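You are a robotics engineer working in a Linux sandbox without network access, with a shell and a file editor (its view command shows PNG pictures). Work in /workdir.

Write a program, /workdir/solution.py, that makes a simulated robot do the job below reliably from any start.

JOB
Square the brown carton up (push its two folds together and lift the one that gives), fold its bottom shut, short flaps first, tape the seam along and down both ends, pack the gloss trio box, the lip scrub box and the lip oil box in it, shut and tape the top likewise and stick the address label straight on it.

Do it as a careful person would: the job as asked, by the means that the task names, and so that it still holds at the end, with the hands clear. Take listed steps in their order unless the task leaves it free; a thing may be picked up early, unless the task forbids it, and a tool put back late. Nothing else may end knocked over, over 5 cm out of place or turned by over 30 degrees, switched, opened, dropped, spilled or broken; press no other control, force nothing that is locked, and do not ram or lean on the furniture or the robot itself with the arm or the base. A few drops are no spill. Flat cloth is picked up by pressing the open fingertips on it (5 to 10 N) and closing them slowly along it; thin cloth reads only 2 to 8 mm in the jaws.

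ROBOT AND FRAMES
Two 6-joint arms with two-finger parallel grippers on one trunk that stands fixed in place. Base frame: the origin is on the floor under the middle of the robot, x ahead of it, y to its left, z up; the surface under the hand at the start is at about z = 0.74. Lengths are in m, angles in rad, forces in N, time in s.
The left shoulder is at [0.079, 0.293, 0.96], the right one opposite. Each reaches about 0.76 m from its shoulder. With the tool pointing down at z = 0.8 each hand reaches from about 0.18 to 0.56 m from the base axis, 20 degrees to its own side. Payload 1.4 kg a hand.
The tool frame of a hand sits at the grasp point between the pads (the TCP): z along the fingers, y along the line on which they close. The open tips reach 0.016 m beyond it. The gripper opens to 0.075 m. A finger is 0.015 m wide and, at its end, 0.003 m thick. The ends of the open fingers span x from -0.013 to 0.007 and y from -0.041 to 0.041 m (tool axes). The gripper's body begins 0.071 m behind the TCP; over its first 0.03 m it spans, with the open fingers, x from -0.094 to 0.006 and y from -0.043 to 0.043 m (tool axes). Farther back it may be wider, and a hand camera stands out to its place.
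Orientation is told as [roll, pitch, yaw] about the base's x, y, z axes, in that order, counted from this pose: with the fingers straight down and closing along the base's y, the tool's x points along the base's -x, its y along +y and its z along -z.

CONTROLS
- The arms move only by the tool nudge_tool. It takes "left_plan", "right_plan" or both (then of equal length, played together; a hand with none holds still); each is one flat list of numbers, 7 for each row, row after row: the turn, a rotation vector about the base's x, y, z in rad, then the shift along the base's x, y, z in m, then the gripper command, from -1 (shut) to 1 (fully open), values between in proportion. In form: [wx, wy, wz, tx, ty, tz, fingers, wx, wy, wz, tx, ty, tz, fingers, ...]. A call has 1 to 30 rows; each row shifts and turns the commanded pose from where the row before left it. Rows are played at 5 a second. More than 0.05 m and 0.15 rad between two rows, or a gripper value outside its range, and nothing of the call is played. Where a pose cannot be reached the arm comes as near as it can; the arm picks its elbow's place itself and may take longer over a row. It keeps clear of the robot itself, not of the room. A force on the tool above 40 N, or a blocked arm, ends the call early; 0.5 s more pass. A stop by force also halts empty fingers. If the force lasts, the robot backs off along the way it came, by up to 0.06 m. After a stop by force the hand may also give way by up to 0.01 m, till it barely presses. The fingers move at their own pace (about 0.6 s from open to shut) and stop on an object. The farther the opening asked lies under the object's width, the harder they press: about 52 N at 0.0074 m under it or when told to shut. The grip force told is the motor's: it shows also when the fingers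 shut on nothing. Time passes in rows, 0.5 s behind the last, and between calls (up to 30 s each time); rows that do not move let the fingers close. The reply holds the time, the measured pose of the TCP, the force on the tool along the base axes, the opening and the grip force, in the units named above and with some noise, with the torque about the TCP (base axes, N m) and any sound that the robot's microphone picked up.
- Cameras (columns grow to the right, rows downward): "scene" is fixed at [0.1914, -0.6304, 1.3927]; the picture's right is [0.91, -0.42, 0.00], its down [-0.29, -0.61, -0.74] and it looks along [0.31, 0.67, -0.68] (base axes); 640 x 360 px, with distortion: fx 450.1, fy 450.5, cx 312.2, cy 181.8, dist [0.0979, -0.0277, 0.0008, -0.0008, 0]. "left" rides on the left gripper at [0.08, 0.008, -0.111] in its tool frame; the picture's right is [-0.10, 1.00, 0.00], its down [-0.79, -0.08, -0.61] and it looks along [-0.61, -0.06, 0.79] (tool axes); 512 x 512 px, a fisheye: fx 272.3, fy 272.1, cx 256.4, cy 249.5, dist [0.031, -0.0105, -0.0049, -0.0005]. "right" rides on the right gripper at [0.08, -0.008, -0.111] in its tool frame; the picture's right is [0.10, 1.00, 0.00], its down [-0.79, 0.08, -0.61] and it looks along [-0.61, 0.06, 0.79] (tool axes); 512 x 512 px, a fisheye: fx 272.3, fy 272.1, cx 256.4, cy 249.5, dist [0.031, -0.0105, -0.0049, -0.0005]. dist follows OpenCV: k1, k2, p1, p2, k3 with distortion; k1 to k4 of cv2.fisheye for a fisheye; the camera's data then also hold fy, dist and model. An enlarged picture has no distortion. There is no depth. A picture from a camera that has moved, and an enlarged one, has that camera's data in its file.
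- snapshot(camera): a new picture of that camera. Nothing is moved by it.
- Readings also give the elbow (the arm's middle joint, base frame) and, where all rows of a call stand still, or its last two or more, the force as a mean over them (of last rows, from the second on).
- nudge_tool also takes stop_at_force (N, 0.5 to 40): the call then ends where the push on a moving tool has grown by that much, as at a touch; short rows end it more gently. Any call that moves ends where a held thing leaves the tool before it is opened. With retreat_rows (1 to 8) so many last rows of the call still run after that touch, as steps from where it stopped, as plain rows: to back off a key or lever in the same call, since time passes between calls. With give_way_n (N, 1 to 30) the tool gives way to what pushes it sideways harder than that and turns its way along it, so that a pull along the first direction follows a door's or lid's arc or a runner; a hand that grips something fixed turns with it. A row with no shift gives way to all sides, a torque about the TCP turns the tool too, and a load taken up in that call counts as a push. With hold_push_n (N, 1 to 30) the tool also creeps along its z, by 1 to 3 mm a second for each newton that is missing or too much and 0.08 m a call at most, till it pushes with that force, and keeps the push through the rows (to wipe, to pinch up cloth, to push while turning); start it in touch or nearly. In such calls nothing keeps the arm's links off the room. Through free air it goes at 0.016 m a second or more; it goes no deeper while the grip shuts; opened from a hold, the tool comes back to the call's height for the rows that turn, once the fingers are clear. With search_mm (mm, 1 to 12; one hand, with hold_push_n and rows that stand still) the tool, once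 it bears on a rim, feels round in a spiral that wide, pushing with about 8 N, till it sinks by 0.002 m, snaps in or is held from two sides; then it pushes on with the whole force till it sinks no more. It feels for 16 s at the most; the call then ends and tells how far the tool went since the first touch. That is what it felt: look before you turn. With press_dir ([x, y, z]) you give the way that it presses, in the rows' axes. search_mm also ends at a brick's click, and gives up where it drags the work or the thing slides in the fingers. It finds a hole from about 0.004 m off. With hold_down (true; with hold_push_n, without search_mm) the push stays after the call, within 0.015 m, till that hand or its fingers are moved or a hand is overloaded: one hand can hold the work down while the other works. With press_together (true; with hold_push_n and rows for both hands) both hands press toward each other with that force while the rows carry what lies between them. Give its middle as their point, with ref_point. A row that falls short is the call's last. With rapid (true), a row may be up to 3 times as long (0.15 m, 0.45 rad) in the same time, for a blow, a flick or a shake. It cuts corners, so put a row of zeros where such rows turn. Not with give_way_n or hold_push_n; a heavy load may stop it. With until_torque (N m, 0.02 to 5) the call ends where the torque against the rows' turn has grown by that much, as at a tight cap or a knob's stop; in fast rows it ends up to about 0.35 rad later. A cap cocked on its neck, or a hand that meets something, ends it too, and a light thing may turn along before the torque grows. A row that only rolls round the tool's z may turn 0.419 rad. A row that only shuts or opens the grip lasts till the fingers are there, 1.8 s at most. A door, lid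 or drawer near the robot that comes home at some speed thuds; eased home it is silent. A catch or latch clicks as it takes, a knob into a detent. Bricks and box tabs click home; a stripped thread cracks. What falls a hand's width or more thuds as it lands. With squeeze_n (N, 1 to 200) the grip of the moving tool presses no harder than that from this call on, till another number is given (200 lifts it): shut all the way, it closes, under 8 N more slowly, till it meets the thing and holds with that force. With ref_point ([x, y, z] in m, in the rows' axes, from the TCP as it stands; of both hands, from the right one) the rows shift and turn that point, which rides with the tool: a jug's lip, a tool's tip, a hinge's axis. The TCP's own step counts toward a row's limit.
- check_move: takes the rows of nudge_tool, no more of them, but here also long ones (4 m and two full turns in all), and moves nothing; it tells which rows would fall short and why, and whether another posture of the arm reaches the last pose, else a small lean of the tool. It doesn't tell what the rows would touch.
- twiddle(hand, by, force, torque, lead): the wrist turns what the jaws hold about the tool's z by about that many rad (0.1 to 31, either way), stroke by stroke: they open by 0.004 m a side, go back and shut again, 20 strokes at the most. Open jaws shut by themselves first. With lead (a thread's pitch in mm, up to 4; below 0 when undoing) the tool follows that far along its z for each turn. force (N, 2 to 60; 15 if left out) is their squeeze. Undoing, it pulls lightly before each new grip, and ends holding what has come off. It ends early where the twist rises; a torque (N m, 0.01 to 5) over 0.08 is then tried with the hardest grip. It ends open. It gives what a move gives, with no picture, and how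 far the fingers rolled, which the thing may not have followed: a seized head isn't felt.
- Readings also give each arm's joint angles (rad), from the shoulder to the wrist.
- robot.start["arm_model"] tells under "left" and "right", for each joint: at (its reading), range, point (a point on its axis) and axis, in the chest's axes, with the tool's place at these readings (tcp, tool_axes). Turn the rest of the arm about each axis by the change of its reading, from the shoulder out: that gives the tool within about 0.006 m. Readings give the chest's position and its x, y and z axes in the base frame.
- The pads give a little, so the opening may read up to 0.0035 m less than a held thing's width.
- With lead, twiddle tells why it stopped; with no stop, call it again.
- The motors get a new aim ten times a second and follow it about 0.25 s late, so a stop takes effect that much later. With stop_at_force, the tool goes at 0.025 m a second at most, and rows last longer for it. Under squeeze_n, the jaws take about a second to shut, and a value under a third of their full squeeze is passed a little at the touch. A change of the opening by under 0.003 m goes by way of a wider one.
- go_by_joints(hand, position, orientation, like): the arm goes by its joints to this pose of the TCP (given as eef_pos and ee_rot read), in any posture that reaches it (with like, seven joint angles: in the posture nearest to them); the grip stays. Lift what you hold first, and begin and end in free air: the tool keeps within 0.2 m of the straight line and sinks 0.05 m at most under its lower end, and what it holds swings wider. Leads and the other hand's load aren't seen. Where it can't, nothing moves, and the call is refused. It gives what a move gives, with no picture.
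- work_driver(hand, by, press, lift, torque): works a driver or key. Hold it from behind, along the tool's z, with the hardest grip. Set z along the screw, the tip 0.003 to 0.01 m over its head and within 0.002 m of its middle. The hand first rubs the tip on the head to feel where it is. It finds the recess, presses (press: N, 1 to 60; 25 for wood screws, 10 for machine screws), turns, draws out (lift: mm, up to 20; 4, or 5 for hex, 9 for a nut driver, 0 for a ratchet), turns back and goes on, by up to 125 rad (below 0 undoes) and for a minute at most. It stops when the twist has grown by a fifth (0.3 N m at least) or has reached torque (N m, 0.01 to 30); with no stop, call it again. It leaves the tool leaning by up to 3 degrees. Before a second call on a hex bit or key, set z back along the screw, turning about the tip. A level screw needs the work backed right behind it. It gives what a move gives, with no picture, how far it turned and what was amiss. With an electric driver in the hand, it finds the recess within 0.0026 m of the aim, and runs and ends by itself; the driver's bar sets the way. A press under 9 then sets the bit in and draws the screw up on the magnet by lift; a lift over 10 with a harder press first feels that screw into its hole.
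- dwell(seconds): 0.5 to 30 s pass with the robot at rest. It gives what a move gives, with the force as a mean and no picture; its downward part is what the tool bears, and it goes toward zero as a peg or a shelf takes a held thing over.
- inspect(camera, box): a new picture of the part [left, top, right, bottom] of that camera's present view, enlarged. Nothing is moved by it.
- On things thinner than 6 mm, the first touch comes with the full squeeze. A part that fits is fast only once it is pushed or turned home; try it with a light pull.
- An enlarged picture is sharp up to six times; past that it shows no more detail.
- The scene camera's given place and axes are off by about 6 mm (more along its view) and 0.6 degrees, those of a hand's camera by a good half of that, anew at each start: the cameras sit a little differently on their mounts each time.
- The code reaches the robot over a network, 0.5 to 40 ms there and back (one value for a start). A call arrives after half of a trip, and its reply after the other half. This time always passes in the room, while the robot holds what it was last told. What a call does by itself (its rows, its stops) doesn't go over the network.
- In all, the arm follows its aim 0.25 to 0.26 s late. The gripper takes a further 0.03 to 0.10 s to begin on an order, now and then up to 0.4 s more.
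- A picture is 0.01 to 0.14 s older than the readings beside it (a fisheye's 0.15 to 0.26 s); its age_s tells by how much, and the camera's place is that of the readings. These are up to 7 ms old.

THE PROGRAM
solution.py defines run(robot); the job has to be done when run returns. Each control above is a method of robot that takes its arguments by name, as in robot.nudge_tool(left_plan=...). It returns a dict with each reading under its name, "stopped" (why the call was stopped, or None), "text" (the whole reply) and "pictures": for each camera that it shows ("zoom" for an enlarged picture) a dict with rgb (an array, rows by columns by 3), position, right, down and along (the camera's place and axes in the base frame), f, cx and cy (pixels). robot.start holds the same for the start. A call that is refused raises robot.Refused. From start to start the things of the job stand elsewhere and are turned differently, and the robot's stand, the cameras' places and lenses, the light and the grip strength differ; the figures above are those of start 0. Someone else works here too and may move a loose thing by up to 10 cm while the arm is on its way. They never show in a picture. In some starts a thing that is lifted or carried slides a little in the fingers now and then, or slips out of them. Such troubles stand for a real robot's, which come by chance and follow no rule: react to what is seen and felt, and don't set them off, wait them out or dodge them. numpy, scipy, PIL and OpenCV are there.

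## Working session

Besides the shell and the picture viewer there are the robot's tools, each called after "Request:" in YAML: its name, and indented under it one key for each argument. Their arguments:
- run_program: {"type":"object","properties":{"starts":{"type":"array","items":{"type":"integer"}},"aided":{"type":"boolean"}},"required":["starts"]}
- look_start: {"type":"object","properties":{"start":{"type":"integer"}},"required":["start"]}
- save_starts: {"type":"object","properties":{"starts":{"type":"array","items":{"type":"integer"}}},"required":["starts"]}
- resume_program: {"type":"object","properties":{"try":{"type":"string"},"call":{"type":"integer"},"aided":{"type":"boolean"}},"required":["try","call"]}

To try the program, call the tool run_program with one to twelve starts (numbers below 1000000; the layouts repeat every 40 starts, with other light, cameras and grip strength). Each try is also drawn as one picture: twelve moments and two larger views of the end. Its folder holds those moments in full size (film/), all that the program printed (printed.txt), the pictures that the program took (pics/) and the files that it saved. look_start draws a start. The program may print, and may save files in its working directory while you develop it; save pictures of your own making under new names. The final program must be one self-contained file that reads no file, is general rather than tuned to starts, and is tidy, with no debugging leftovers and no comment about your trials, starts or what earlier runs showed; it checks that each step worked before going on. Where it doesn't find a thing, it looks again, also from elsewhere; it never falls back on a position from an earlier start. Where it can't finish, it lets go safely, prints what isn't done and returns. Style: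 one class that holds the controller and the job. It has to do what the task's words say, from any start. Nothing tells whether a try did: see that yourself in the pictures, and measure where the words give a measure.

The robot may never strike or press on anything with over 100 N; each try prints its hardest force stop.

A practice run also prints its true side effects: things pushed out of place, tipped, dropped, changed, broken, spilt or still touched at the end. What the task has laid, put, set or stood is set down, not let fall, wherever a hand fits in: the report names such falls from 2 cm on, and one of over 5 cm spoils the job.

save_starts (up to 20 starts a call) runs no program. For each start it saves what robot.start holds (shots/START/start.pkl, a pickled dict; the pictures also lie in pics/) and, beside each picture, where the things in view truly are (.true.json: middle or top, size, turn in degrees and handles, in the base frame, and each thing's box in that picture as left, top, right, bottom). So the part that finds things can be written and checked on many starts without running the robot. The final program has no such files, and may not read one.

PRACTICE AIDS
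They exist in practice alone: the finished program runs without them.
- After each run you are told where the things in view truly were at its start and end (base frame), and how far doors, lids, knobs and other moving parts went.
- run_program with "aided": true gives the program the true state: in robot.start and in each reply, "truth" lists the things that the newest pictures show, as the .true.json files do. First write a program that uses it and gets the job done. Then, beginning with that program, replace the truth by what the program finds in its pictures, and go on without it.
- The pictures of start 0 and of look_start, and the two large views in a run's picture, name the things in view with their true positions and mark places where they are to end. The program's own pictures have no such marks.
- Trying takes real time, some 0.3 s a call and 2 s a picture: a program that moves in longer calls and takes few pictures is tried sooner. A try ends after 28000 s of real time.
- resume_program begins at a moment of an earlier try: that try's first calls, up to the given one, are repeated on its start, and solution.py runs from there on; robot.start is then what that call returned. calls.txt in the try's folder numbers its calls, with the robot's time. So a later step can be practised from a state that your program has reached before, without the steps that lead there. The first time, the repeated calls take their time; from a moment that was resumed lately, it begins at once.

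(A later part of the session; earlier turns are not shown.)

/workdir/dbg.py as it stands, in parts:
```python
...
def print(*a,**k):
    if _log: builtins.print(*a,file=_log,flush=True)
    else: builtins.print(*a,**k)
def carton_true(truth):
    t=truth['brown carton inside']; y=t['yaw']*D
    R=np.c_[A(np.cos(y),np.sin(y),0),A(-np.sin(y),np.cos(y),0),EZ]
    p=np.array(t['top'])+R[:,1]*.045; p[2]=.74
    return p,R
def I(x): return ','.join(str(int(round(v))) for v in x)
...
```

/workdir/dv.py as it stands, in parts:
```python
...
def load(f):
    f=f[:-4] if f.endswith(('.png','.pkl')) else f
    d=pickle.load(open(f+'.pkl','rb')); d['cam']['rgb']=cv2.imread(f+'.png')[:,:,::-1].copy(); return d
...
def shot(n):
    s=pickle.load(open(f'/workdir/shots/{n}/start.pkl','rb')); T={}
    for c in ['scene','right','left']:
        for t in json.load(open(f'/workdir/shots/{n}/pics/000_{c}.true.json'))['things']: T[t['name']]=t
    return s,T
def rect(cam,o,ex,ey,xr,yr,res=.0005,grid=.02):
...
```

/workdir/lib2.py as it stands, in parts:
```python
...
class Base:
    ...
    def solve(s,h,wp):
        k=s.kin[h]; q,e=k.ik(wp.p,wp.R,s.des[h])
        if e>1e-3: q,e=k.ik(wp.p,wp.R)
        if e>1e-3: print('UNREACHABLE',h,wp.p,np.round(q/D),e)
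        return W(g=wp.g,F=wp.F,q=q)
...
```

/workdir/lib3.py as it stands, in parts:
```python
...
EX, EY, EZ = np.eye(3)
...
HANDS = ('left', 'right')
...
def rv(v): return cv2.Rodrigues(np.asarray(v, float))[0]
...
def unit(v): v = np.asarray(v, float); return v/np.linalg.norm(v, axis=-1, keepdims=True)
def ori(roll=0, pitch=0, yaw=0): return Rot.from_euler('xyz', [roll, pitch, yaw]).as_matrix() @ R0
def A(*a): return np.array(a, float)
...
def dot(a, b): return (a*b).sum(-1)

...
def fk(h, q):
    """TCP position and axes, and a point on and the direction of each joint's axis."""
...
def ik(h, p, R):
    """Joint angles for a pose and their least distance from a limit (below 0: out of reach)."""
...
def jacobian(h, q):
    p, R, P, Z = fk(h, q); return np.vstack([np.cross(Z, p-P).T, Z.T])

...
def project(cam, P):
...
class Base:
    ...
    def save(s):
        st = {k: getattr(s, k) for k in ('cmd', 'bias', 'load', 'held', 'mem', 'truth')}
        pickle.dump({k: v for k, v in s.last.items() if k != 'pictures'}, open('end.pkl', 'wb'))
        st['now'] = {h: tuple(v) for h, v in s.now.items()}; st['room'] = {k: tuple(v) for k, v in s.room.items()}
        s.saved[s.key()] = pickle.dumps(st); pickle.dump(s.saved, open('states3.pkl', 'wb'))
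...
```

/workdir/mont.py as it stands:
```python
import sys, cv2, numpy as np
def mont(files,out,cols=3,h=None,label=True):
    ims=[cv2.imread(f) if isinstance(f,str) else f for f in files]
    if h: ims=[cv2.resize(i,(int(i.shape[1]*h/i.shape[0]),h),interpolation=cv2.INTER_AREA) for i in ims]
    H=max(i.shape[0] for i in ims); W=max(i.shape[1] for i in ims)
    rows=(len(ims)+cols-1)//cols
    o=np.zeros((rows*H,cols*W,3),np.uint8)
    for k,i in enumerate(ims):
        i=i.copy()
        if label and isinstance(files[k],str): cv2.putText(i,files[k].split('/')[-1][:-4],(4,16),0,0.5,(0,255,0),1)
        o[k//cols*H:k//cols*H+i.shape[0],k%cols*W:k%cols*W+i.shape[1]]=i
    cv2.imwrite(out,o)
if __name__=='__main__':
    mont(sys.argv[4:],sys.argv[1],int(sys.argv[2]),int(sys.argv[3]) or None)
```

View /workdir/v/m.png

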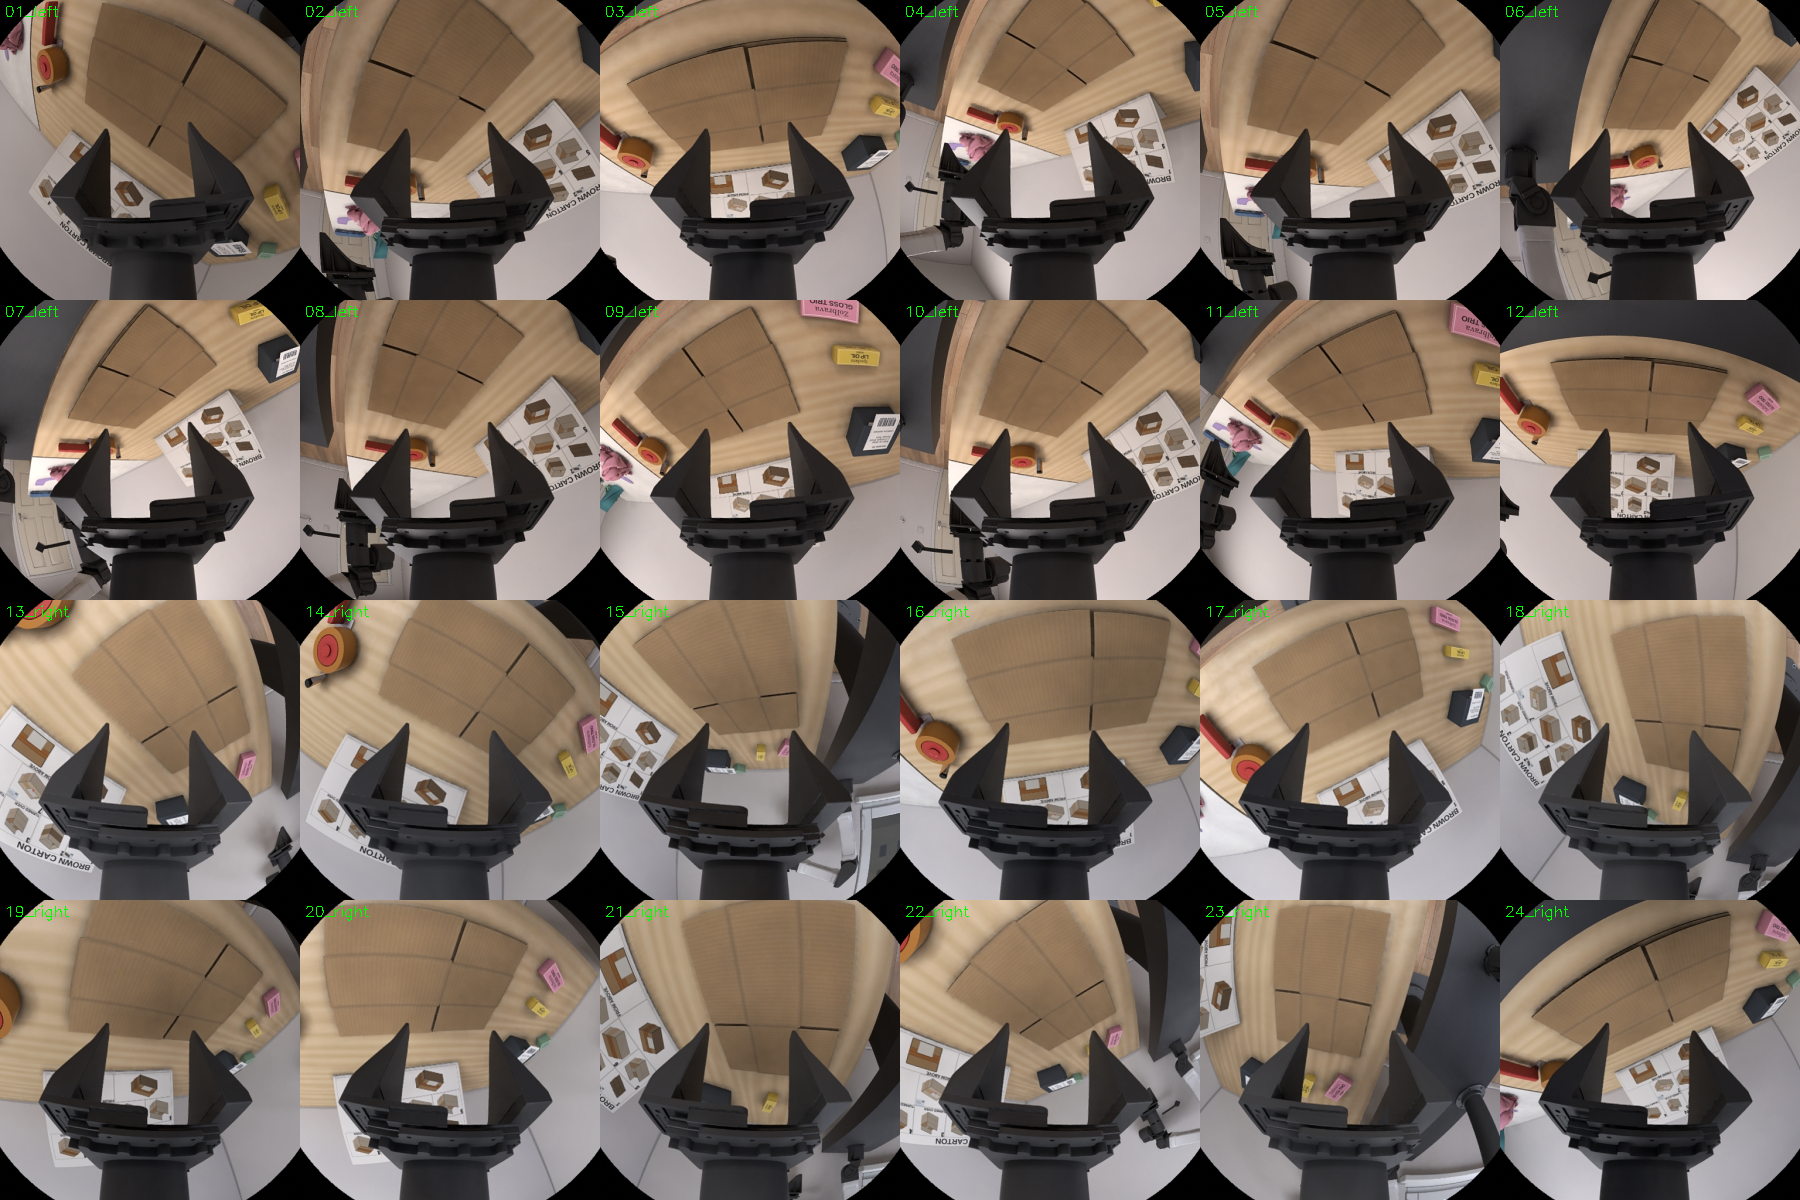

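```bash
cd /workdir; python3 mont.py v/m.png 6 190 $(for i in $(seq 0 39); do echo shots/$i/pics/000_scene.png; done)
```

```text
(no output)
```

View /workdir/v/m.png

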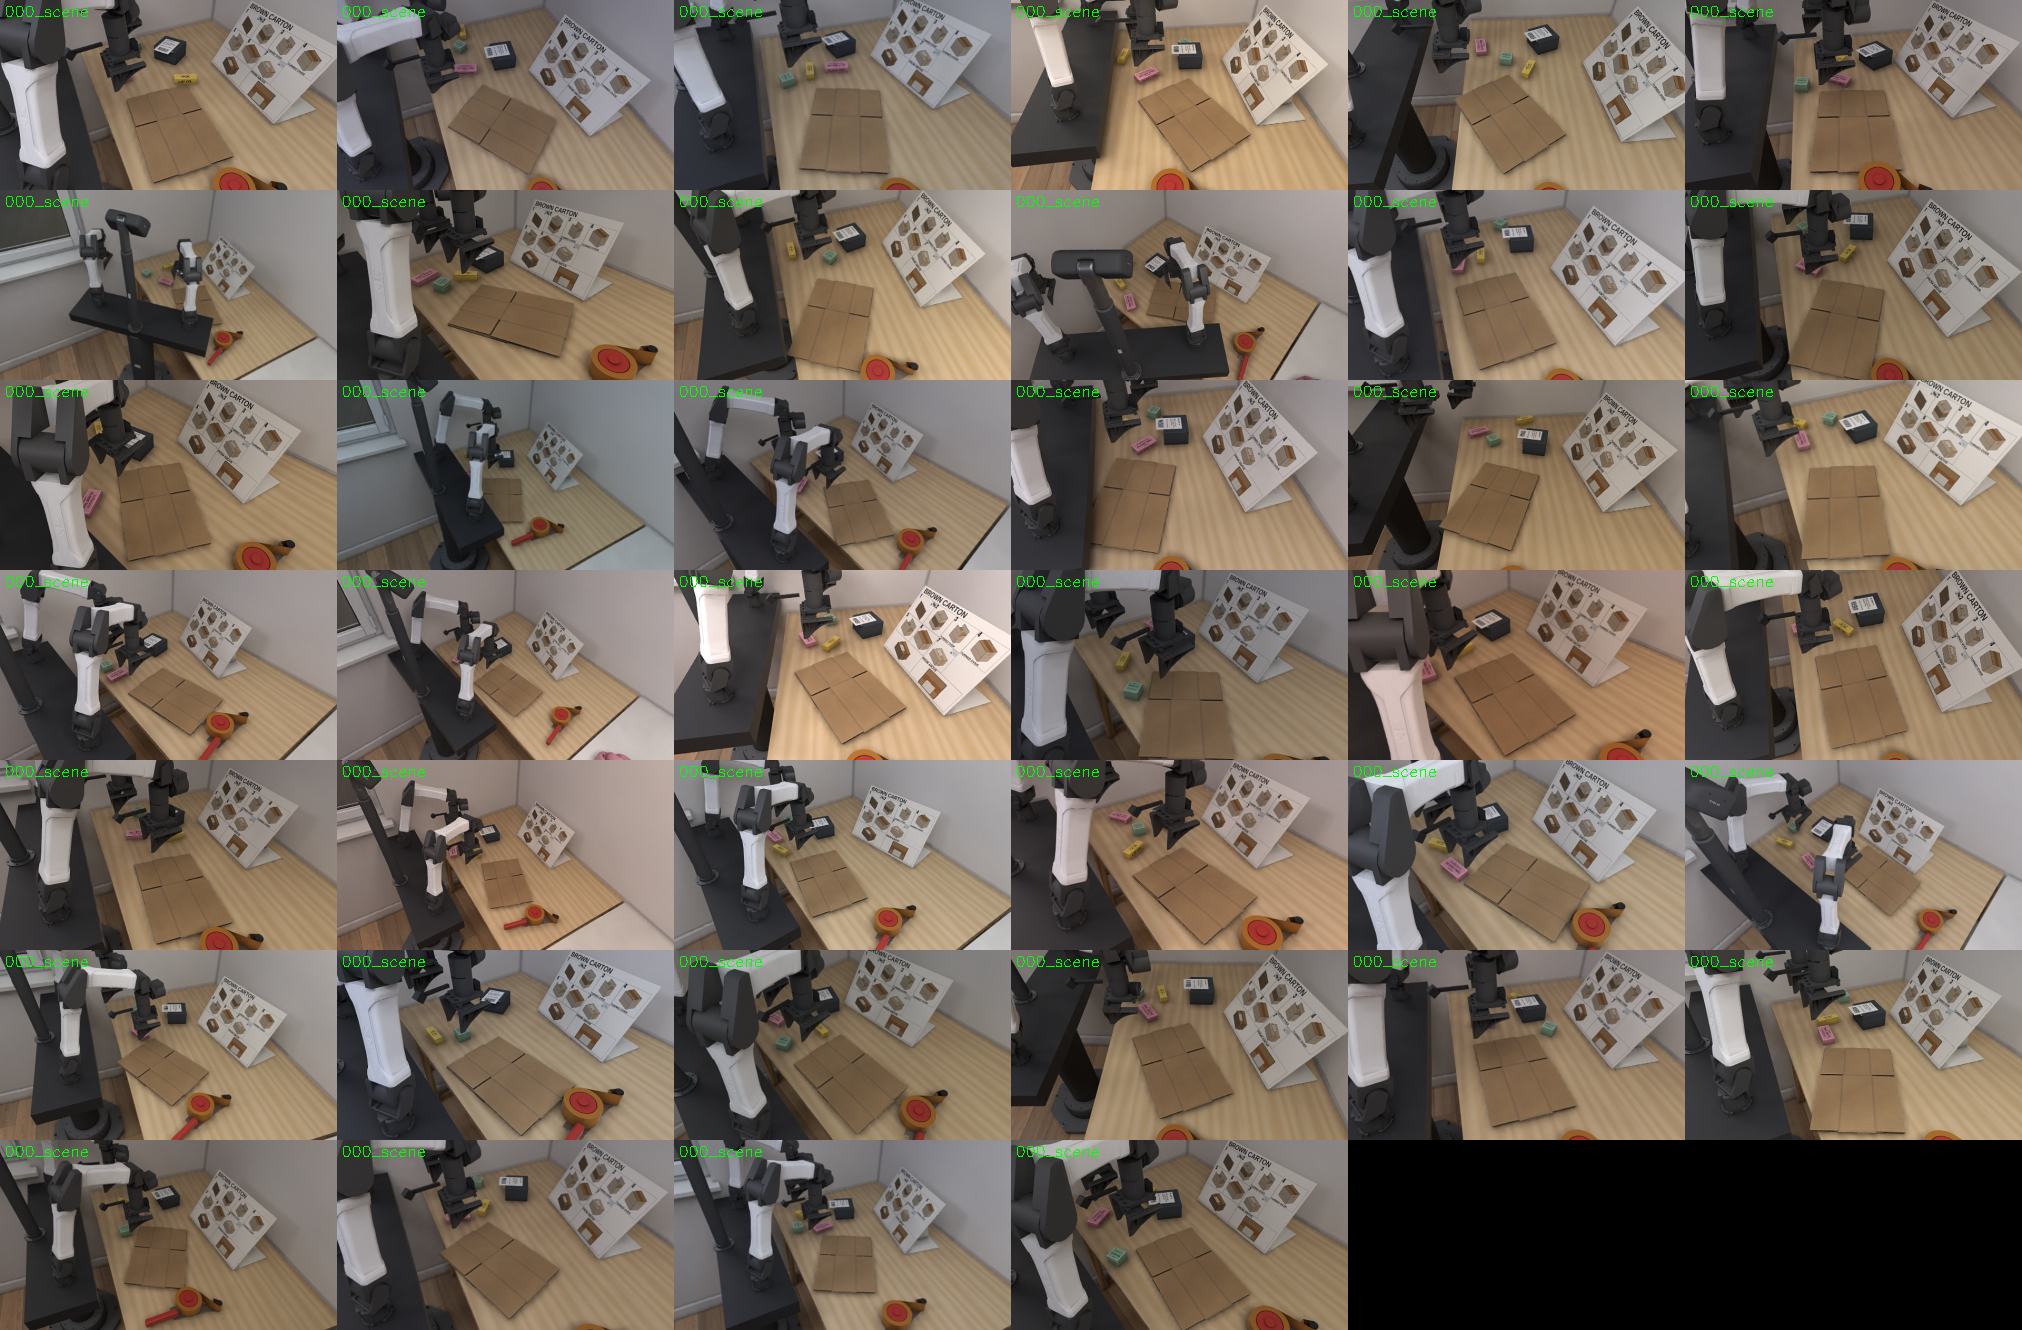

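```bash
cd /workdir; cat > t1.py <<'E'
from dv import *
s0,T=shot(0); d=load('runs/005_start0/16_right.pkl'); c,C=carton_true(d['truth']); c[2]=.75
a=rect(d['cam'],c,C[:,0],C[:,1],(-.14,.30),(-.16,.16),.0005)
d=load('runs/005_start0/09_left.pkl')
b=rect(d['cam'],c,C[:,0],C[:,1],(-.14,.30),(-.16,.16),.0005)
cv2.imwrite('v/m.png',np.hstack([a,b]))
E
python3 t1.py; python3 - <<'E'
import json
for t in json.load(open('/workdir/shots/0/pics/000_scene.true.json'))['things']: print({k:v for k,v in t.items() if k in('name','centre','size','yaw','pivot','top','tilt','foot_top_z','handles')})
E
```

```text
{'name': 'brown carton', 'centre': [0.449, -0.05, 0.742], 'size': [0.22, 0.101, 0.004], 'yaw': -96.0, 'tilt': 0, 'foot_top_z': [0.74, 0.743]}
{'name': 'gloss trio box', 'centre': [0.356, 0.224, 0.753], 'size': [0.105, 0.05, 0.026], 'yaw': 102.0, 'tilt': 0, 'foot_top_z': [0.74, 0.766]}
{'name': 'brown carton inside', 'top': [0.404, -0.046, 0.823], 'size': [0.208, 0.148], 'yaw': -96.0}
{'name': 'lip scrub box', 'centre': [0.492, 0.42, 0.76], 'size': [0.052, 0.052, 0.04], 'yaw': 102.0, 'tilt': 0, 'foot_top_z': [0.74, 0.78]}
{'name': 'lip oil box', 'centre': [0.598, 0.069, 0.756], 'size': [0.095, 0.032, 0.032], 'yaw': -23.0, 'tilt': 0, 'foot_top_z': [0.74, 0.772]}
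{'name': 'address label', 'centre': [0.602, 0.258, 0.815], 'size': [0.076, 0.114, 0.0], 'yaw': -55.0, 'tilt': 0, 'foot_top_z': [0.814, 0.816]}
{'name': 'brown carton left bottom flap', 'centre': [0.365, -0.012, 0.748], 'handles': [[0.33, -0.034, 0.749]], 'pivot': [0.405, -0.016, 0.748]}
{'name': 'brown carton front bottom flap', 'centre': [0.358, -0.042, 0.742], 'handles': [[0.329, -0.003, 0.742]], 'pivot': [0.398, -0.046, 0.742]}
{'name': 'brown carton back bottom flap', 'centre': [0.342, -0.201, 0.751], 'handles': [[0.307, -0.233, 0.751]], 'pivot': [0.383, -0.205, 0.751]}
{'name': 'brown carton left wall', 'centre': [0.452, -0.02, 0.748], 'pivot': [0.444, -0.1, 0.749]}
{'name': 'brown carton right bottom flap', 'centre': [0.343, -0.231, 0.745], 'handles': [[0.314, -0.202, 0.744]], 'pivot': [0.384, -0.235, 0.745]}
{'name': 'brown carton back wall', 'centre': [0.433, -0.21, 0.751], 'pivot': [0.423, -0.319, 0.749]}
{'name': 'brown carton right wall', 'centre': [0.43, -0.24, 0.745], 'pivot': [0.438, -0.16, 0.743]}
{'name': 'brown carton left top flap', 'centre': [0.539, -0.029, 0.748], 'handles': [[0.571, -0.032, 0.748]], 'pivot': [0.498, -0.025, 0.748]}
{'name': 'label feeder', 'centre': [0.623, 0.273, 0.777], 'size': [0.12, 0.118, 0.075], 'yaw': -55.0, 'tilt': 0, 'foot_top_z': [0.74, 0.815]}
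{'name': 'brown carton front top flap', 'centre': [0.54, -0.059, 0.742], 'handles': [[0.572, -0.062, 0.742]], 'pivot': [0.499, -0.055, 0.742]}
```

View /workdir/v/m.png

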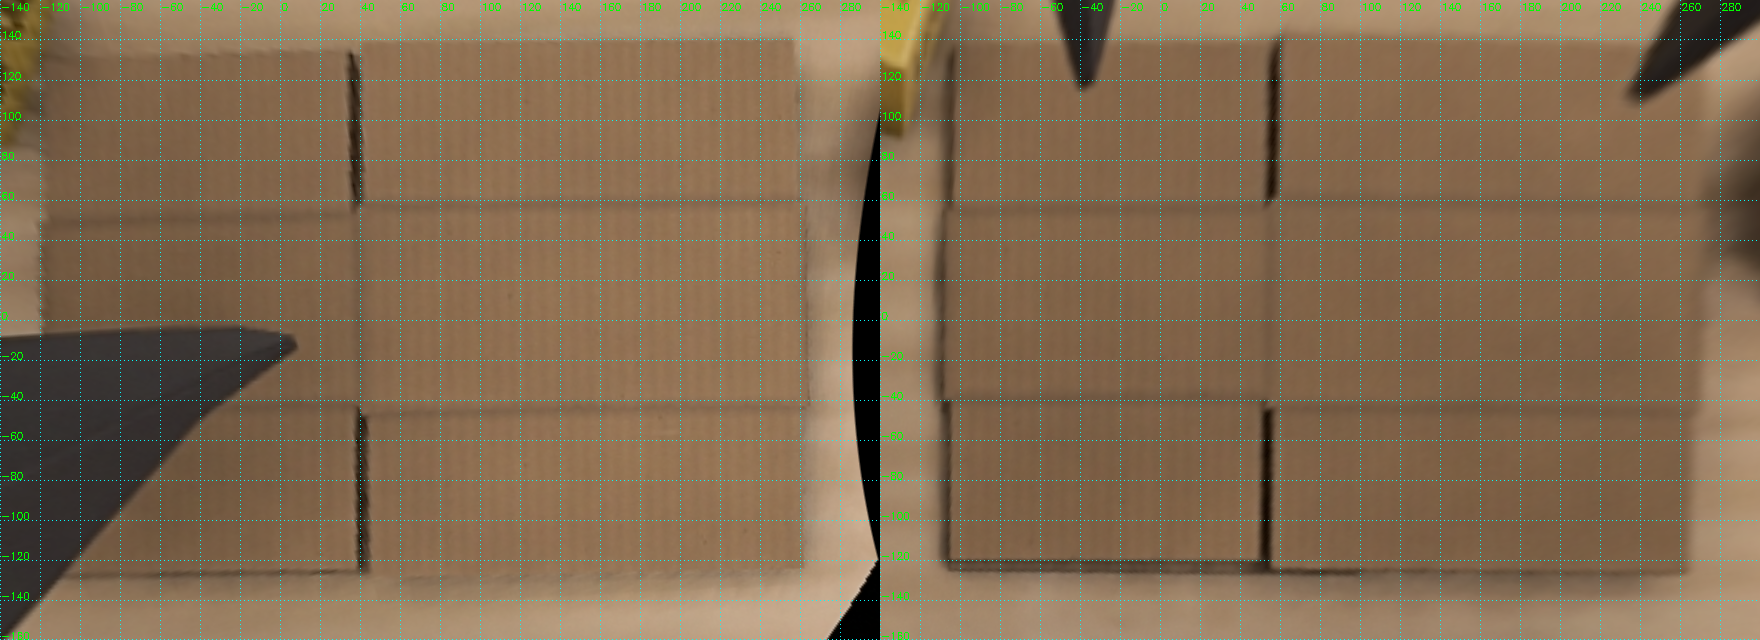

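```bash
cd /workdir; cat > vis.py <<'E'
from scipy.ndimage import gaussian_filter1d, maximum_filter1d
STEP, LINE, ANY = 0, 1, 2
def moved(cam, x, about=None):
    R = rv(x[:3]); o = np.asarray(cam['position']); about = o if about is None else about
    return dict(cam, position=about+R @ (o-about)+x[3:6], **{k: R @ np.asarray(cam[k]) for k in ('right', 'down', 'along')})
def sample(edges, gap):
    """edges: (from, to, toward the bright side, kind) -> points, tangents, sides, kinds, index"""
    out = []
    for i, (a, b, side, kind) in enumerate(edges):
        n = max(int(np.linalg.norm(b-a)/gap), 1)
        out += [(a+(b-a)*(k+.5)/n, (b-a)/n, side, kind, i) for k in range(n)]
    return [np.array(x) for x in zip(*out)]
def response(img, px, tan, nrm, kind, reach):
    t = np.linspace(-.4, .4, 5)[None, None, :, None]; k = np.arange(-reach-4, reach+4.1, .5)[None, :, None, None]
    P = (px[:, None, None]+nrm[:, None, None]*k+tan[:, None, None]*t).astype(np.float32).reshape(len(px), -1, 2)
    V = cv2.remap(img, P[..., 0], P[..., 1], cv2.INTER_LINEAR, borderValue=(np.nan,)*3).reshape(len(px), -1, 5, 3).mean(2)
    g = gaussian_filter1d(V, 1.6, 1, order=1, truncate=3)*4; c = gaussian_filter1d(V.mean(2), 2.2, 1, order=2, truncate=3)*12
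    r = np.where(kind[:, None] == STEP, g.mean(2), np.where(kind[:, None] == LINE, c*2, np.linalg.norm(g, axis=2)*.7))
    r = np.maximum(np.nan_to_num(r[:, 8:-8]), 0)
    return r/(r+.1), np.isfinite(V[:, V.shape[1]//2, 0])
def climb(J, x, r, spread, rng, blur):
    """The parameters, in units of their prior spread, that put most edge under the samples."""
    mid = r.shape[1]//2; rows = np.arange(len(r)); m = np.zeros(len(x)); C = spread
    for b in np.geomspace(blur, max(blur/4, .5), 6):
        f = gaussian_filter1d(maximum_filter1d(r, int(b*2)*2+1, 1), b*1.4, 1); f[:, [0, -1]] = 0
        H = m+rng.normal(size=(1200, len(x))) @ np.linalg.cholesky(C).T
        score = f[rows, np.clip(np.rint(H @ J.T*2).astype(int)+mid, 0, 2*mid)].mean(1)-.002*((x+H)**2).sum(1)
        E = H[np.argsort(-score)[:40]]; m = E[:12].mean(0); C = (E-m).T @ (E-m)/40*1.3+np.eye(len(x))*1e-6
    return m, C
def fit(img, model, n, rng, wide=40):
    """model(x) -> pixels, tangents, normals, kinds, visible."""
    x = np.zeros(n); C = np.eye(n)
    for reach, blur in ((wide, wide/8), (14, 2), (4, 0), (3, 0)):
        px, tan, nrm, kind, ok = model(x)
        J = np.stack([dot(model(x+e*.01)[0]-px, nrm)*100 for e in np.eye(n)], 1)
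        r, seen = response(img, px, tan, nrm, kind, reach); ok = ok & seen; r, J = r[ok], J[ok]
        if ok.sum() < 8: return x, None, 0
        if blur: m, C = climb(J, x, r, C, rng, blur); x = x+m; C = np.linalg.inv(J.T @ J/len(J)/16+np.eye(n)); continue
        k = np.arange(r.shape[1])*.5-reach; i = (r*np.exp(-k*k/18))[:, 1:-1].argmax(1)+1; rows = np.arange(len(r))
        a, b, c = r[rows, i-1], r[rows, i], r[rows, i+1]; d = k[i]+.25*np.clip((c-a)/(2*b-a-c+1e-6), -1, 1); m = np.zeros(n)
        for _ in range(6):
            w = b/(1+((d-J @ m)/.8)**2); H = J.T @ (J*w[:, None]); m = np.linalg.solve(H+np.eye(n), J.T @ (w*d)-x)
        x = x+m
    return x, H, w.mean()
def viewer(S, place):
    P, T, side, kind = S[:4]
    def model(x):
        cam, R, o = place(x); Q = o+P @ R.T; px = project(cam, Q)
        tan = project(cam, Q+T @ R.T*.5)-project(cam, Q-T @ R.T*.5); nrm = unit(tan[:, ::-1]*A(1, -1))
        nrm *= np.where(dot(project(cam, Q+side @ R.T*.002)-px, nrm) < 0, -1, 1)[:, None]
        return px, tan, nrm, kind, (Q-cam['position']) @ cam['along'] > .02
    return model
def logimg(cam, mask=None):
    img = np.log(cam['rgb'].astype(np.float32)+8)
    if mask is not None: img[mask] = np.nan
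    return img
E
cat > t2.py <<'E'
from dv import *
exec(open('vis.py').read())
# static mask of the open gripper
for h in HANDS:
    ims=np.array([cv2.imread(f).max(2) for f in glob.glob(f'runs/005_start*/*_{h}.png')]).astype(float)
    m=(np.percentile(ims,70,axis=0)<95).astype(np.uint8); np.save(f'v/mask_{h}.npy',cv2.dilate(m,np.ones((7,7)))>0)
def flat_edges(eye):
    E=[]; z=lambda u: .007+min((u+.11)/.16,1)*.0056
    P=lambda u,w: A(u,w,z(u))
    for k in (1,-1):
        E+=[(P(.053,k*.13),P(.267,k*.13),EY*k,STEP),(P(-.107,k*.0465),P(.047,k*.0465),EY,LINE),(P(.053,k*.05),P(.267,k*.05),EY,LINE),(P(.05,k*.055),P(.05,k*.125),EX,LINE),
            (P(.268,k*.052),P(.268,k*.128),EX,STEP)]
        if eye[1]*k<.127: E+=[(P(-.107,k*.1265),P(.047,k*.1265),EY*k,STEP)]
        else: E+=[(A(-.107,k*.13,0),A(.047,k*.13,0),EY*k,STEP)]
    E+=[(P(.27,-.048),P(.27,.048),EX,STEP),(P(.05,-.045),P(.05,.045),EX,LINE)]
    if eye[0]>-.11: E+=[(P(-.11,-.045),P(-.11,.045),-EX,STEP),(P(-.108,-.125),P(-.108,-.05),-EX,STEP),(P(-.108,.125),P(-.108,.05),-EX,STEP)]
    return E
SIG=A(2.5*D,2.5*D,2.5*D,.007,.007,.007)
def camfit(d,h):
    cam=d['cam']; t=d['truth']['brown carton']; c=A(*t['centre'][:2],.74)
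    a=A(*d['truth']['brown carton back wall']['pivot'])-A(*d['truth']['brown carton front top flap']['centre']) if 0 else None
    c,C=carton_true(d['truth'])
    S=sample(flat_edges((cam['position']-c)@C),.012); L=d['last']; p,R=np.array(L[h+'_eef_pos']),ori(*L[h+'_ee_rot'])
    model=viewer(S,lambda x:(moved(cam,x*SIG,p),C,c))
    x,H,sup=fit(logimg(cam,np.load(f'v/mask_{h}.npy')),model,6,np.random.default_rng(0))
    im=cv2.resize(cam['rgb'][:,:,::-1],None,fx=2,fy=2)
    for q in model(x)[0]: cv2.circle(im,tuple(np.round((q*2+.5)*16).astype(int)),20,(0,255,0),-1,cv2.LINE_AA,4)
    return x*SIG,sup,im,ik(h,p,R)[0]
if __name__=='__main__':
  out=[]
  for run in sys.argv[1:]:
    ims=[]
    for f in sorted(glob.glob(f'runs/{run}/[0-9]*_*.pkl')):
        d=load(f); h=d['which']
        if h=='scene': continue
        x,sup,im,q=camfit(d,h); dq=np.linalg.solve(jacobian(h,q),np.r_[x[3:],x[:3]]); R=fk(h,q)[1]
        print(f[-12:-4],round(sup,2),'q',I(q/D),' rot',I(x[:3]/D*10),'tool',I(x[:3]@R/D*10),' dTCP',I(x[3:]*1e3),' dq',I(dq/D*10)); ims.append(cv2.resize(im[:700],None,fx=.5,fy=.5,interpolation=cv2.INTER_AREA))
        out.append((run,h,q,x,sup,f))
  pickle.dump(out,open('v/cal.pkl','wb'))
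  cv2.imwrite('v/m.png',np.vstack([np.hstack(ims[i:i+4]) for i in (0,4,12,16)]))
E
time python3 t2.py 005_start0 005_start10
```

```text
/01_left 0.3 q -38,35,81,40,103,-69  rot -2,22,9 tool -9,14,-18  dTCP 2,6,0  dq 11,6,-11,21,14,-5
/02_left 0.32 q -48,62,23,82,79,6  rot -17,18,9 tool 22,0,-15  dTCP 4,7,-6  dq 17,-47,104,-58,26,1
/03_left 0.34 q -55,51,50,72,72,-49  rot -1,18,13 tool -1,19,-11  dTCP 0,4,-3  dq 9,6,-6,12,15,-7
/04_left 0.3 q -35,20,76,59,101,7  rot -13,13,10 tool 12,-2,-17  dTCP -1,4,-4  dq 12,-8,22,-13,17,-6
/05_left 0.31 q -48,51,44,65,82,5  rot -16,22,5 tool 24,2,-13  dTCP 3,6,-6  dq 17,-7,24,-14,29,2
/06_left 0.31 q -67,29,70,63,67,-2  rot -9,18,7 tool 17,4,-12  dTCP 1,6,-7  dq 12,-14,32,-19,21,-1
/07_left 0.33 q -55,6,103,44,73,-5  rot -10,12,4 tool 12,3,-11  dTCP 0,5,-4  dq 12,-9,17,-9,17,-1
/08_left 0.28 q -49,40,51,68,86,6  rot -16,8,9 tool 12,-7,-14  dTCP -1,4,-5  dq 8,-24,54,-35,15,-6
/09_left 0.3 q -36,17,93,47,100,-16  rot -10,14,7 tool 11,6,-14  dTCP -1,4,-3  dq 11,-2,11,-3,17,-3
/10_left 0.33 q -64,36,63,74,66,-71  rot -6,18,12 tool -2,19,-12  dTCP 1,1,-2  dq 9,3,-4,6,18,-6
/11_left 0.29 q -46,26,86,46,102,11  rot -9,14,11 tool 11,-3,-16  dTCP -1,6,-4  dq 11,-8,22,-12,16,-6
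/12_left 0.32 q -53,6,100,51,73,-42  rot -12,14,7 tool 9,12,-14  dTCP 1,4,-5  dq 14,-6,18,-13,20,-1
13_right 0.29 q 3,-1,116,49,63,-62  rot -5,8,-10 tool 0,8,11  dTCP 0,-2,-4  dq -1,6,3,-4,7,9
14_right 0.28 q 16,16,97,52,89,29  rot -6,7,2 tool 7,5,-3  dTCP 5,-3,0  dq -5,16,-21,13,2,-8
15_right 0.22 q 4,24,71,78,72,30  rot -11,12,0 tool 15,6,2  dTCP 11,-3,-3  dq -1,41,-54,27,10,-3
16_right 0.25 q 26,4,110,42,100,-50  rot 2,14,-4 tool -13,4,5  dTCP 3,-7,-6  dq -16,10,-3,3,-12,-8
17_right 0.27 q 1,22,94,52,69,-14  rot -8,3,-2 tool 8,4,1  dTCP 0,1,-3  dq 4,3,1,-3,9,5
18_right 0.25 q 13,17,96,52,70,7  rot -5,9,-1 tool 4,9,3  dTCP 5,-5,-2  dq -8,19,-23,17,1,-8
19_right 0.25 q 21,19,99,45,89,-56  rot -3,6,-8 tool -4,6,8  dTCP -4,-5,-1  dq -3,-5,8,3,2,4
20_right 0.28 q -2,26,78,76,64,-52  rot -7,-2,-2 tool 7,4,1  dTCP -1,1,-4  dq 4,-7,17,-15,7,7
21_right 0.23 q 43,12,87,76,99,-50  rot -9,14,-5 tool -15,9,3  dTCP 9,0,2  dq -13,30,-41,26,-4,-8
22_right 0.39 q 32,-15,141,21,96,57  rot -11,4,1 tool 10,0,-6  dTCP 3,-4,1  dq -8,6,-11,13,1,-12
23_right 0.34 q 27,22,89,64,99,50  rot -7,0,0 tool 6,-3,-1  dTCP 7,1,1  dq 0,17,-26,12,6,-1
24_right 0.36 q 18,4,114,43,79,46  rot -13,9,-4 tool 17,1,3  dTCP 4,-3,0  dq -2,15,-21,20,10,-1
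/01_left 0.38 q -45,28,92,35,99,-76  rot -29,-10,11 tool 30,0,-11  dTCP -1,-7,5  dq -5,-14,25,-41,5,-20
/02_left 0.35 q -55,51,44,73,78,-1  rot -54,-8,10 tool 23,-44,-24  dTCP -2,-10,-5  dq 0,-55,110,-100,22,-15
/03_left 0.36 q -63,49,54,71,71,-57  rot -45,-6,12 tool 37,-8,-27  dTCP -5,-10,-2  dq -5,-36,69,-69,13,-21
/04_left 0.35 q -44,12,84,57,97,-1  rot -42,-16,11 tool 13,-43,-13  dTCP -2,-11,4  dq -7,-25,36,-55,9,-25
/05_left 0.36 q -55,44,57,60,80,-2  rot -52,-5,3 tool 25,-42,-19  dTCP -1,-10,-2  dq 1,-35,69,-77,24,-11
/06_left 0.35 q -76,31,68,67,65,-11  rot -50,7,7 tool 23,-34,-30  dTCP -11,-17,-3  dq -13,-8,16,-44,13,-26
/07_left 0.37 q -66,5,103,47,68,-15  rot -48,-5,6 tool 20,-34,-28  dTCP -8,-14,3  dq -16,-14,14,-35,4,-28
/08_left 0.36 q -48,42,43,79,90,8  rot -59,-20,11 tool 11,-60,-17  dTCP 1,-13,0  dq -1,-63,116,-110,20,-18
/09_left 0.35 q -39,36,58,78,94,-18  rot -39,-20,6 tool 28,-34,-5  dTCP 3,-9,-6  dq 0,-31,64,-74,17,-8
/10_left 0.36 q -56,35,59,68,86,-1  rot -47,-5,14 tool 18,-40,-23  dTCP -5,-13,-1  dq -7,-29,53,-64,15,-26
/11_left 0.37 q -45,10,101,44,97,-24  rot -37,-17,8 tool 24,-32,-8  dTCP -2,-11,4  dq -9,-21,28,-48,6,-21
/12_left 0.36 q -72,37,60,79,66,-80  rot -49,3,12 tool 39,10,-31  dTCP -8,-12,0  dq -8,-26,42,-52,16,-23
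13_right 0.21 q 11,29,75,76,84,-39  rot -16,6,-1 tool 6,16,1  dTCP 0,-2,-9  dq 4,8,9,-9,14,4
14_right 0.22 q 22,31,68,81,95,-2  rot -20,5,0 tool 16,12,-1  dTCP 5,-2,-5  dq 1,23,-21,10,16,1
15_right 0.28 q -1,-12,126,53,61,-68  rot -18,18,-6 tool -6,23,10  dTCP 2,6,-10  dq 29,18,5,-22,25,35
16_right 0.3 q 14,3,114,48,89,28  rot -15,19,7 tool 17,17,-9  dTCP 9,-7,-7  dq -12,40,-30,13,4,-21
17_right 0.27 q 1,10,90,74,72,28  rot -19,22,8 tool 27,13,-2  dTCP 10,-1,-8  dq 7,42,-35,15,19,-2
18_right 0.27 q 28,-10,122,43,100,-49  rot -21,13,-3 tool -8,23,-6  dTCP 5,-2,-9  dq -1,29,-5,-3,12,-4
19_right 0.26 q -3,11,111,49,68,-18  rot -13,17,6 tool 6,21,-1  dTCP 6,2,-9  dq 11,33,-20,2,14,3
20_right 0.3 q 12,4,111,49,70,5  rot -14,21,11 tool 9,26,-4  dTCP 10,-5,-8  dq -7,48,-36,20,4,-21
21_right 0.28 q 21,6,116,41,89,-56  rot -20,12,0 tool -8,22,-4  dTCP 1,-1,-8  dq 5,23,-9,4,15,1
22_right 0.28 q -6,15,95,74,64,-56  rot -10,16,13 tool -9,21,-5  dTCP 7,5,-11  dq 17,32,-15,-4,12,5
23_right 0.26 q 48,-1,102,75,100,-45  rot -30,16,2 tool -17,28,-8  dTCP 14,0,-4  dq -17,48,-34,16,7,-20
24_right 0.4 q 35,-33,151,29,99,61  rot -22,11,7 tool 20,5,-16  dTCP 12,-10,-7  dq -47,37,-9,-14,-20,-52
real	0m14.547s
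user	0m12.548s
sys	0m6.458s
```

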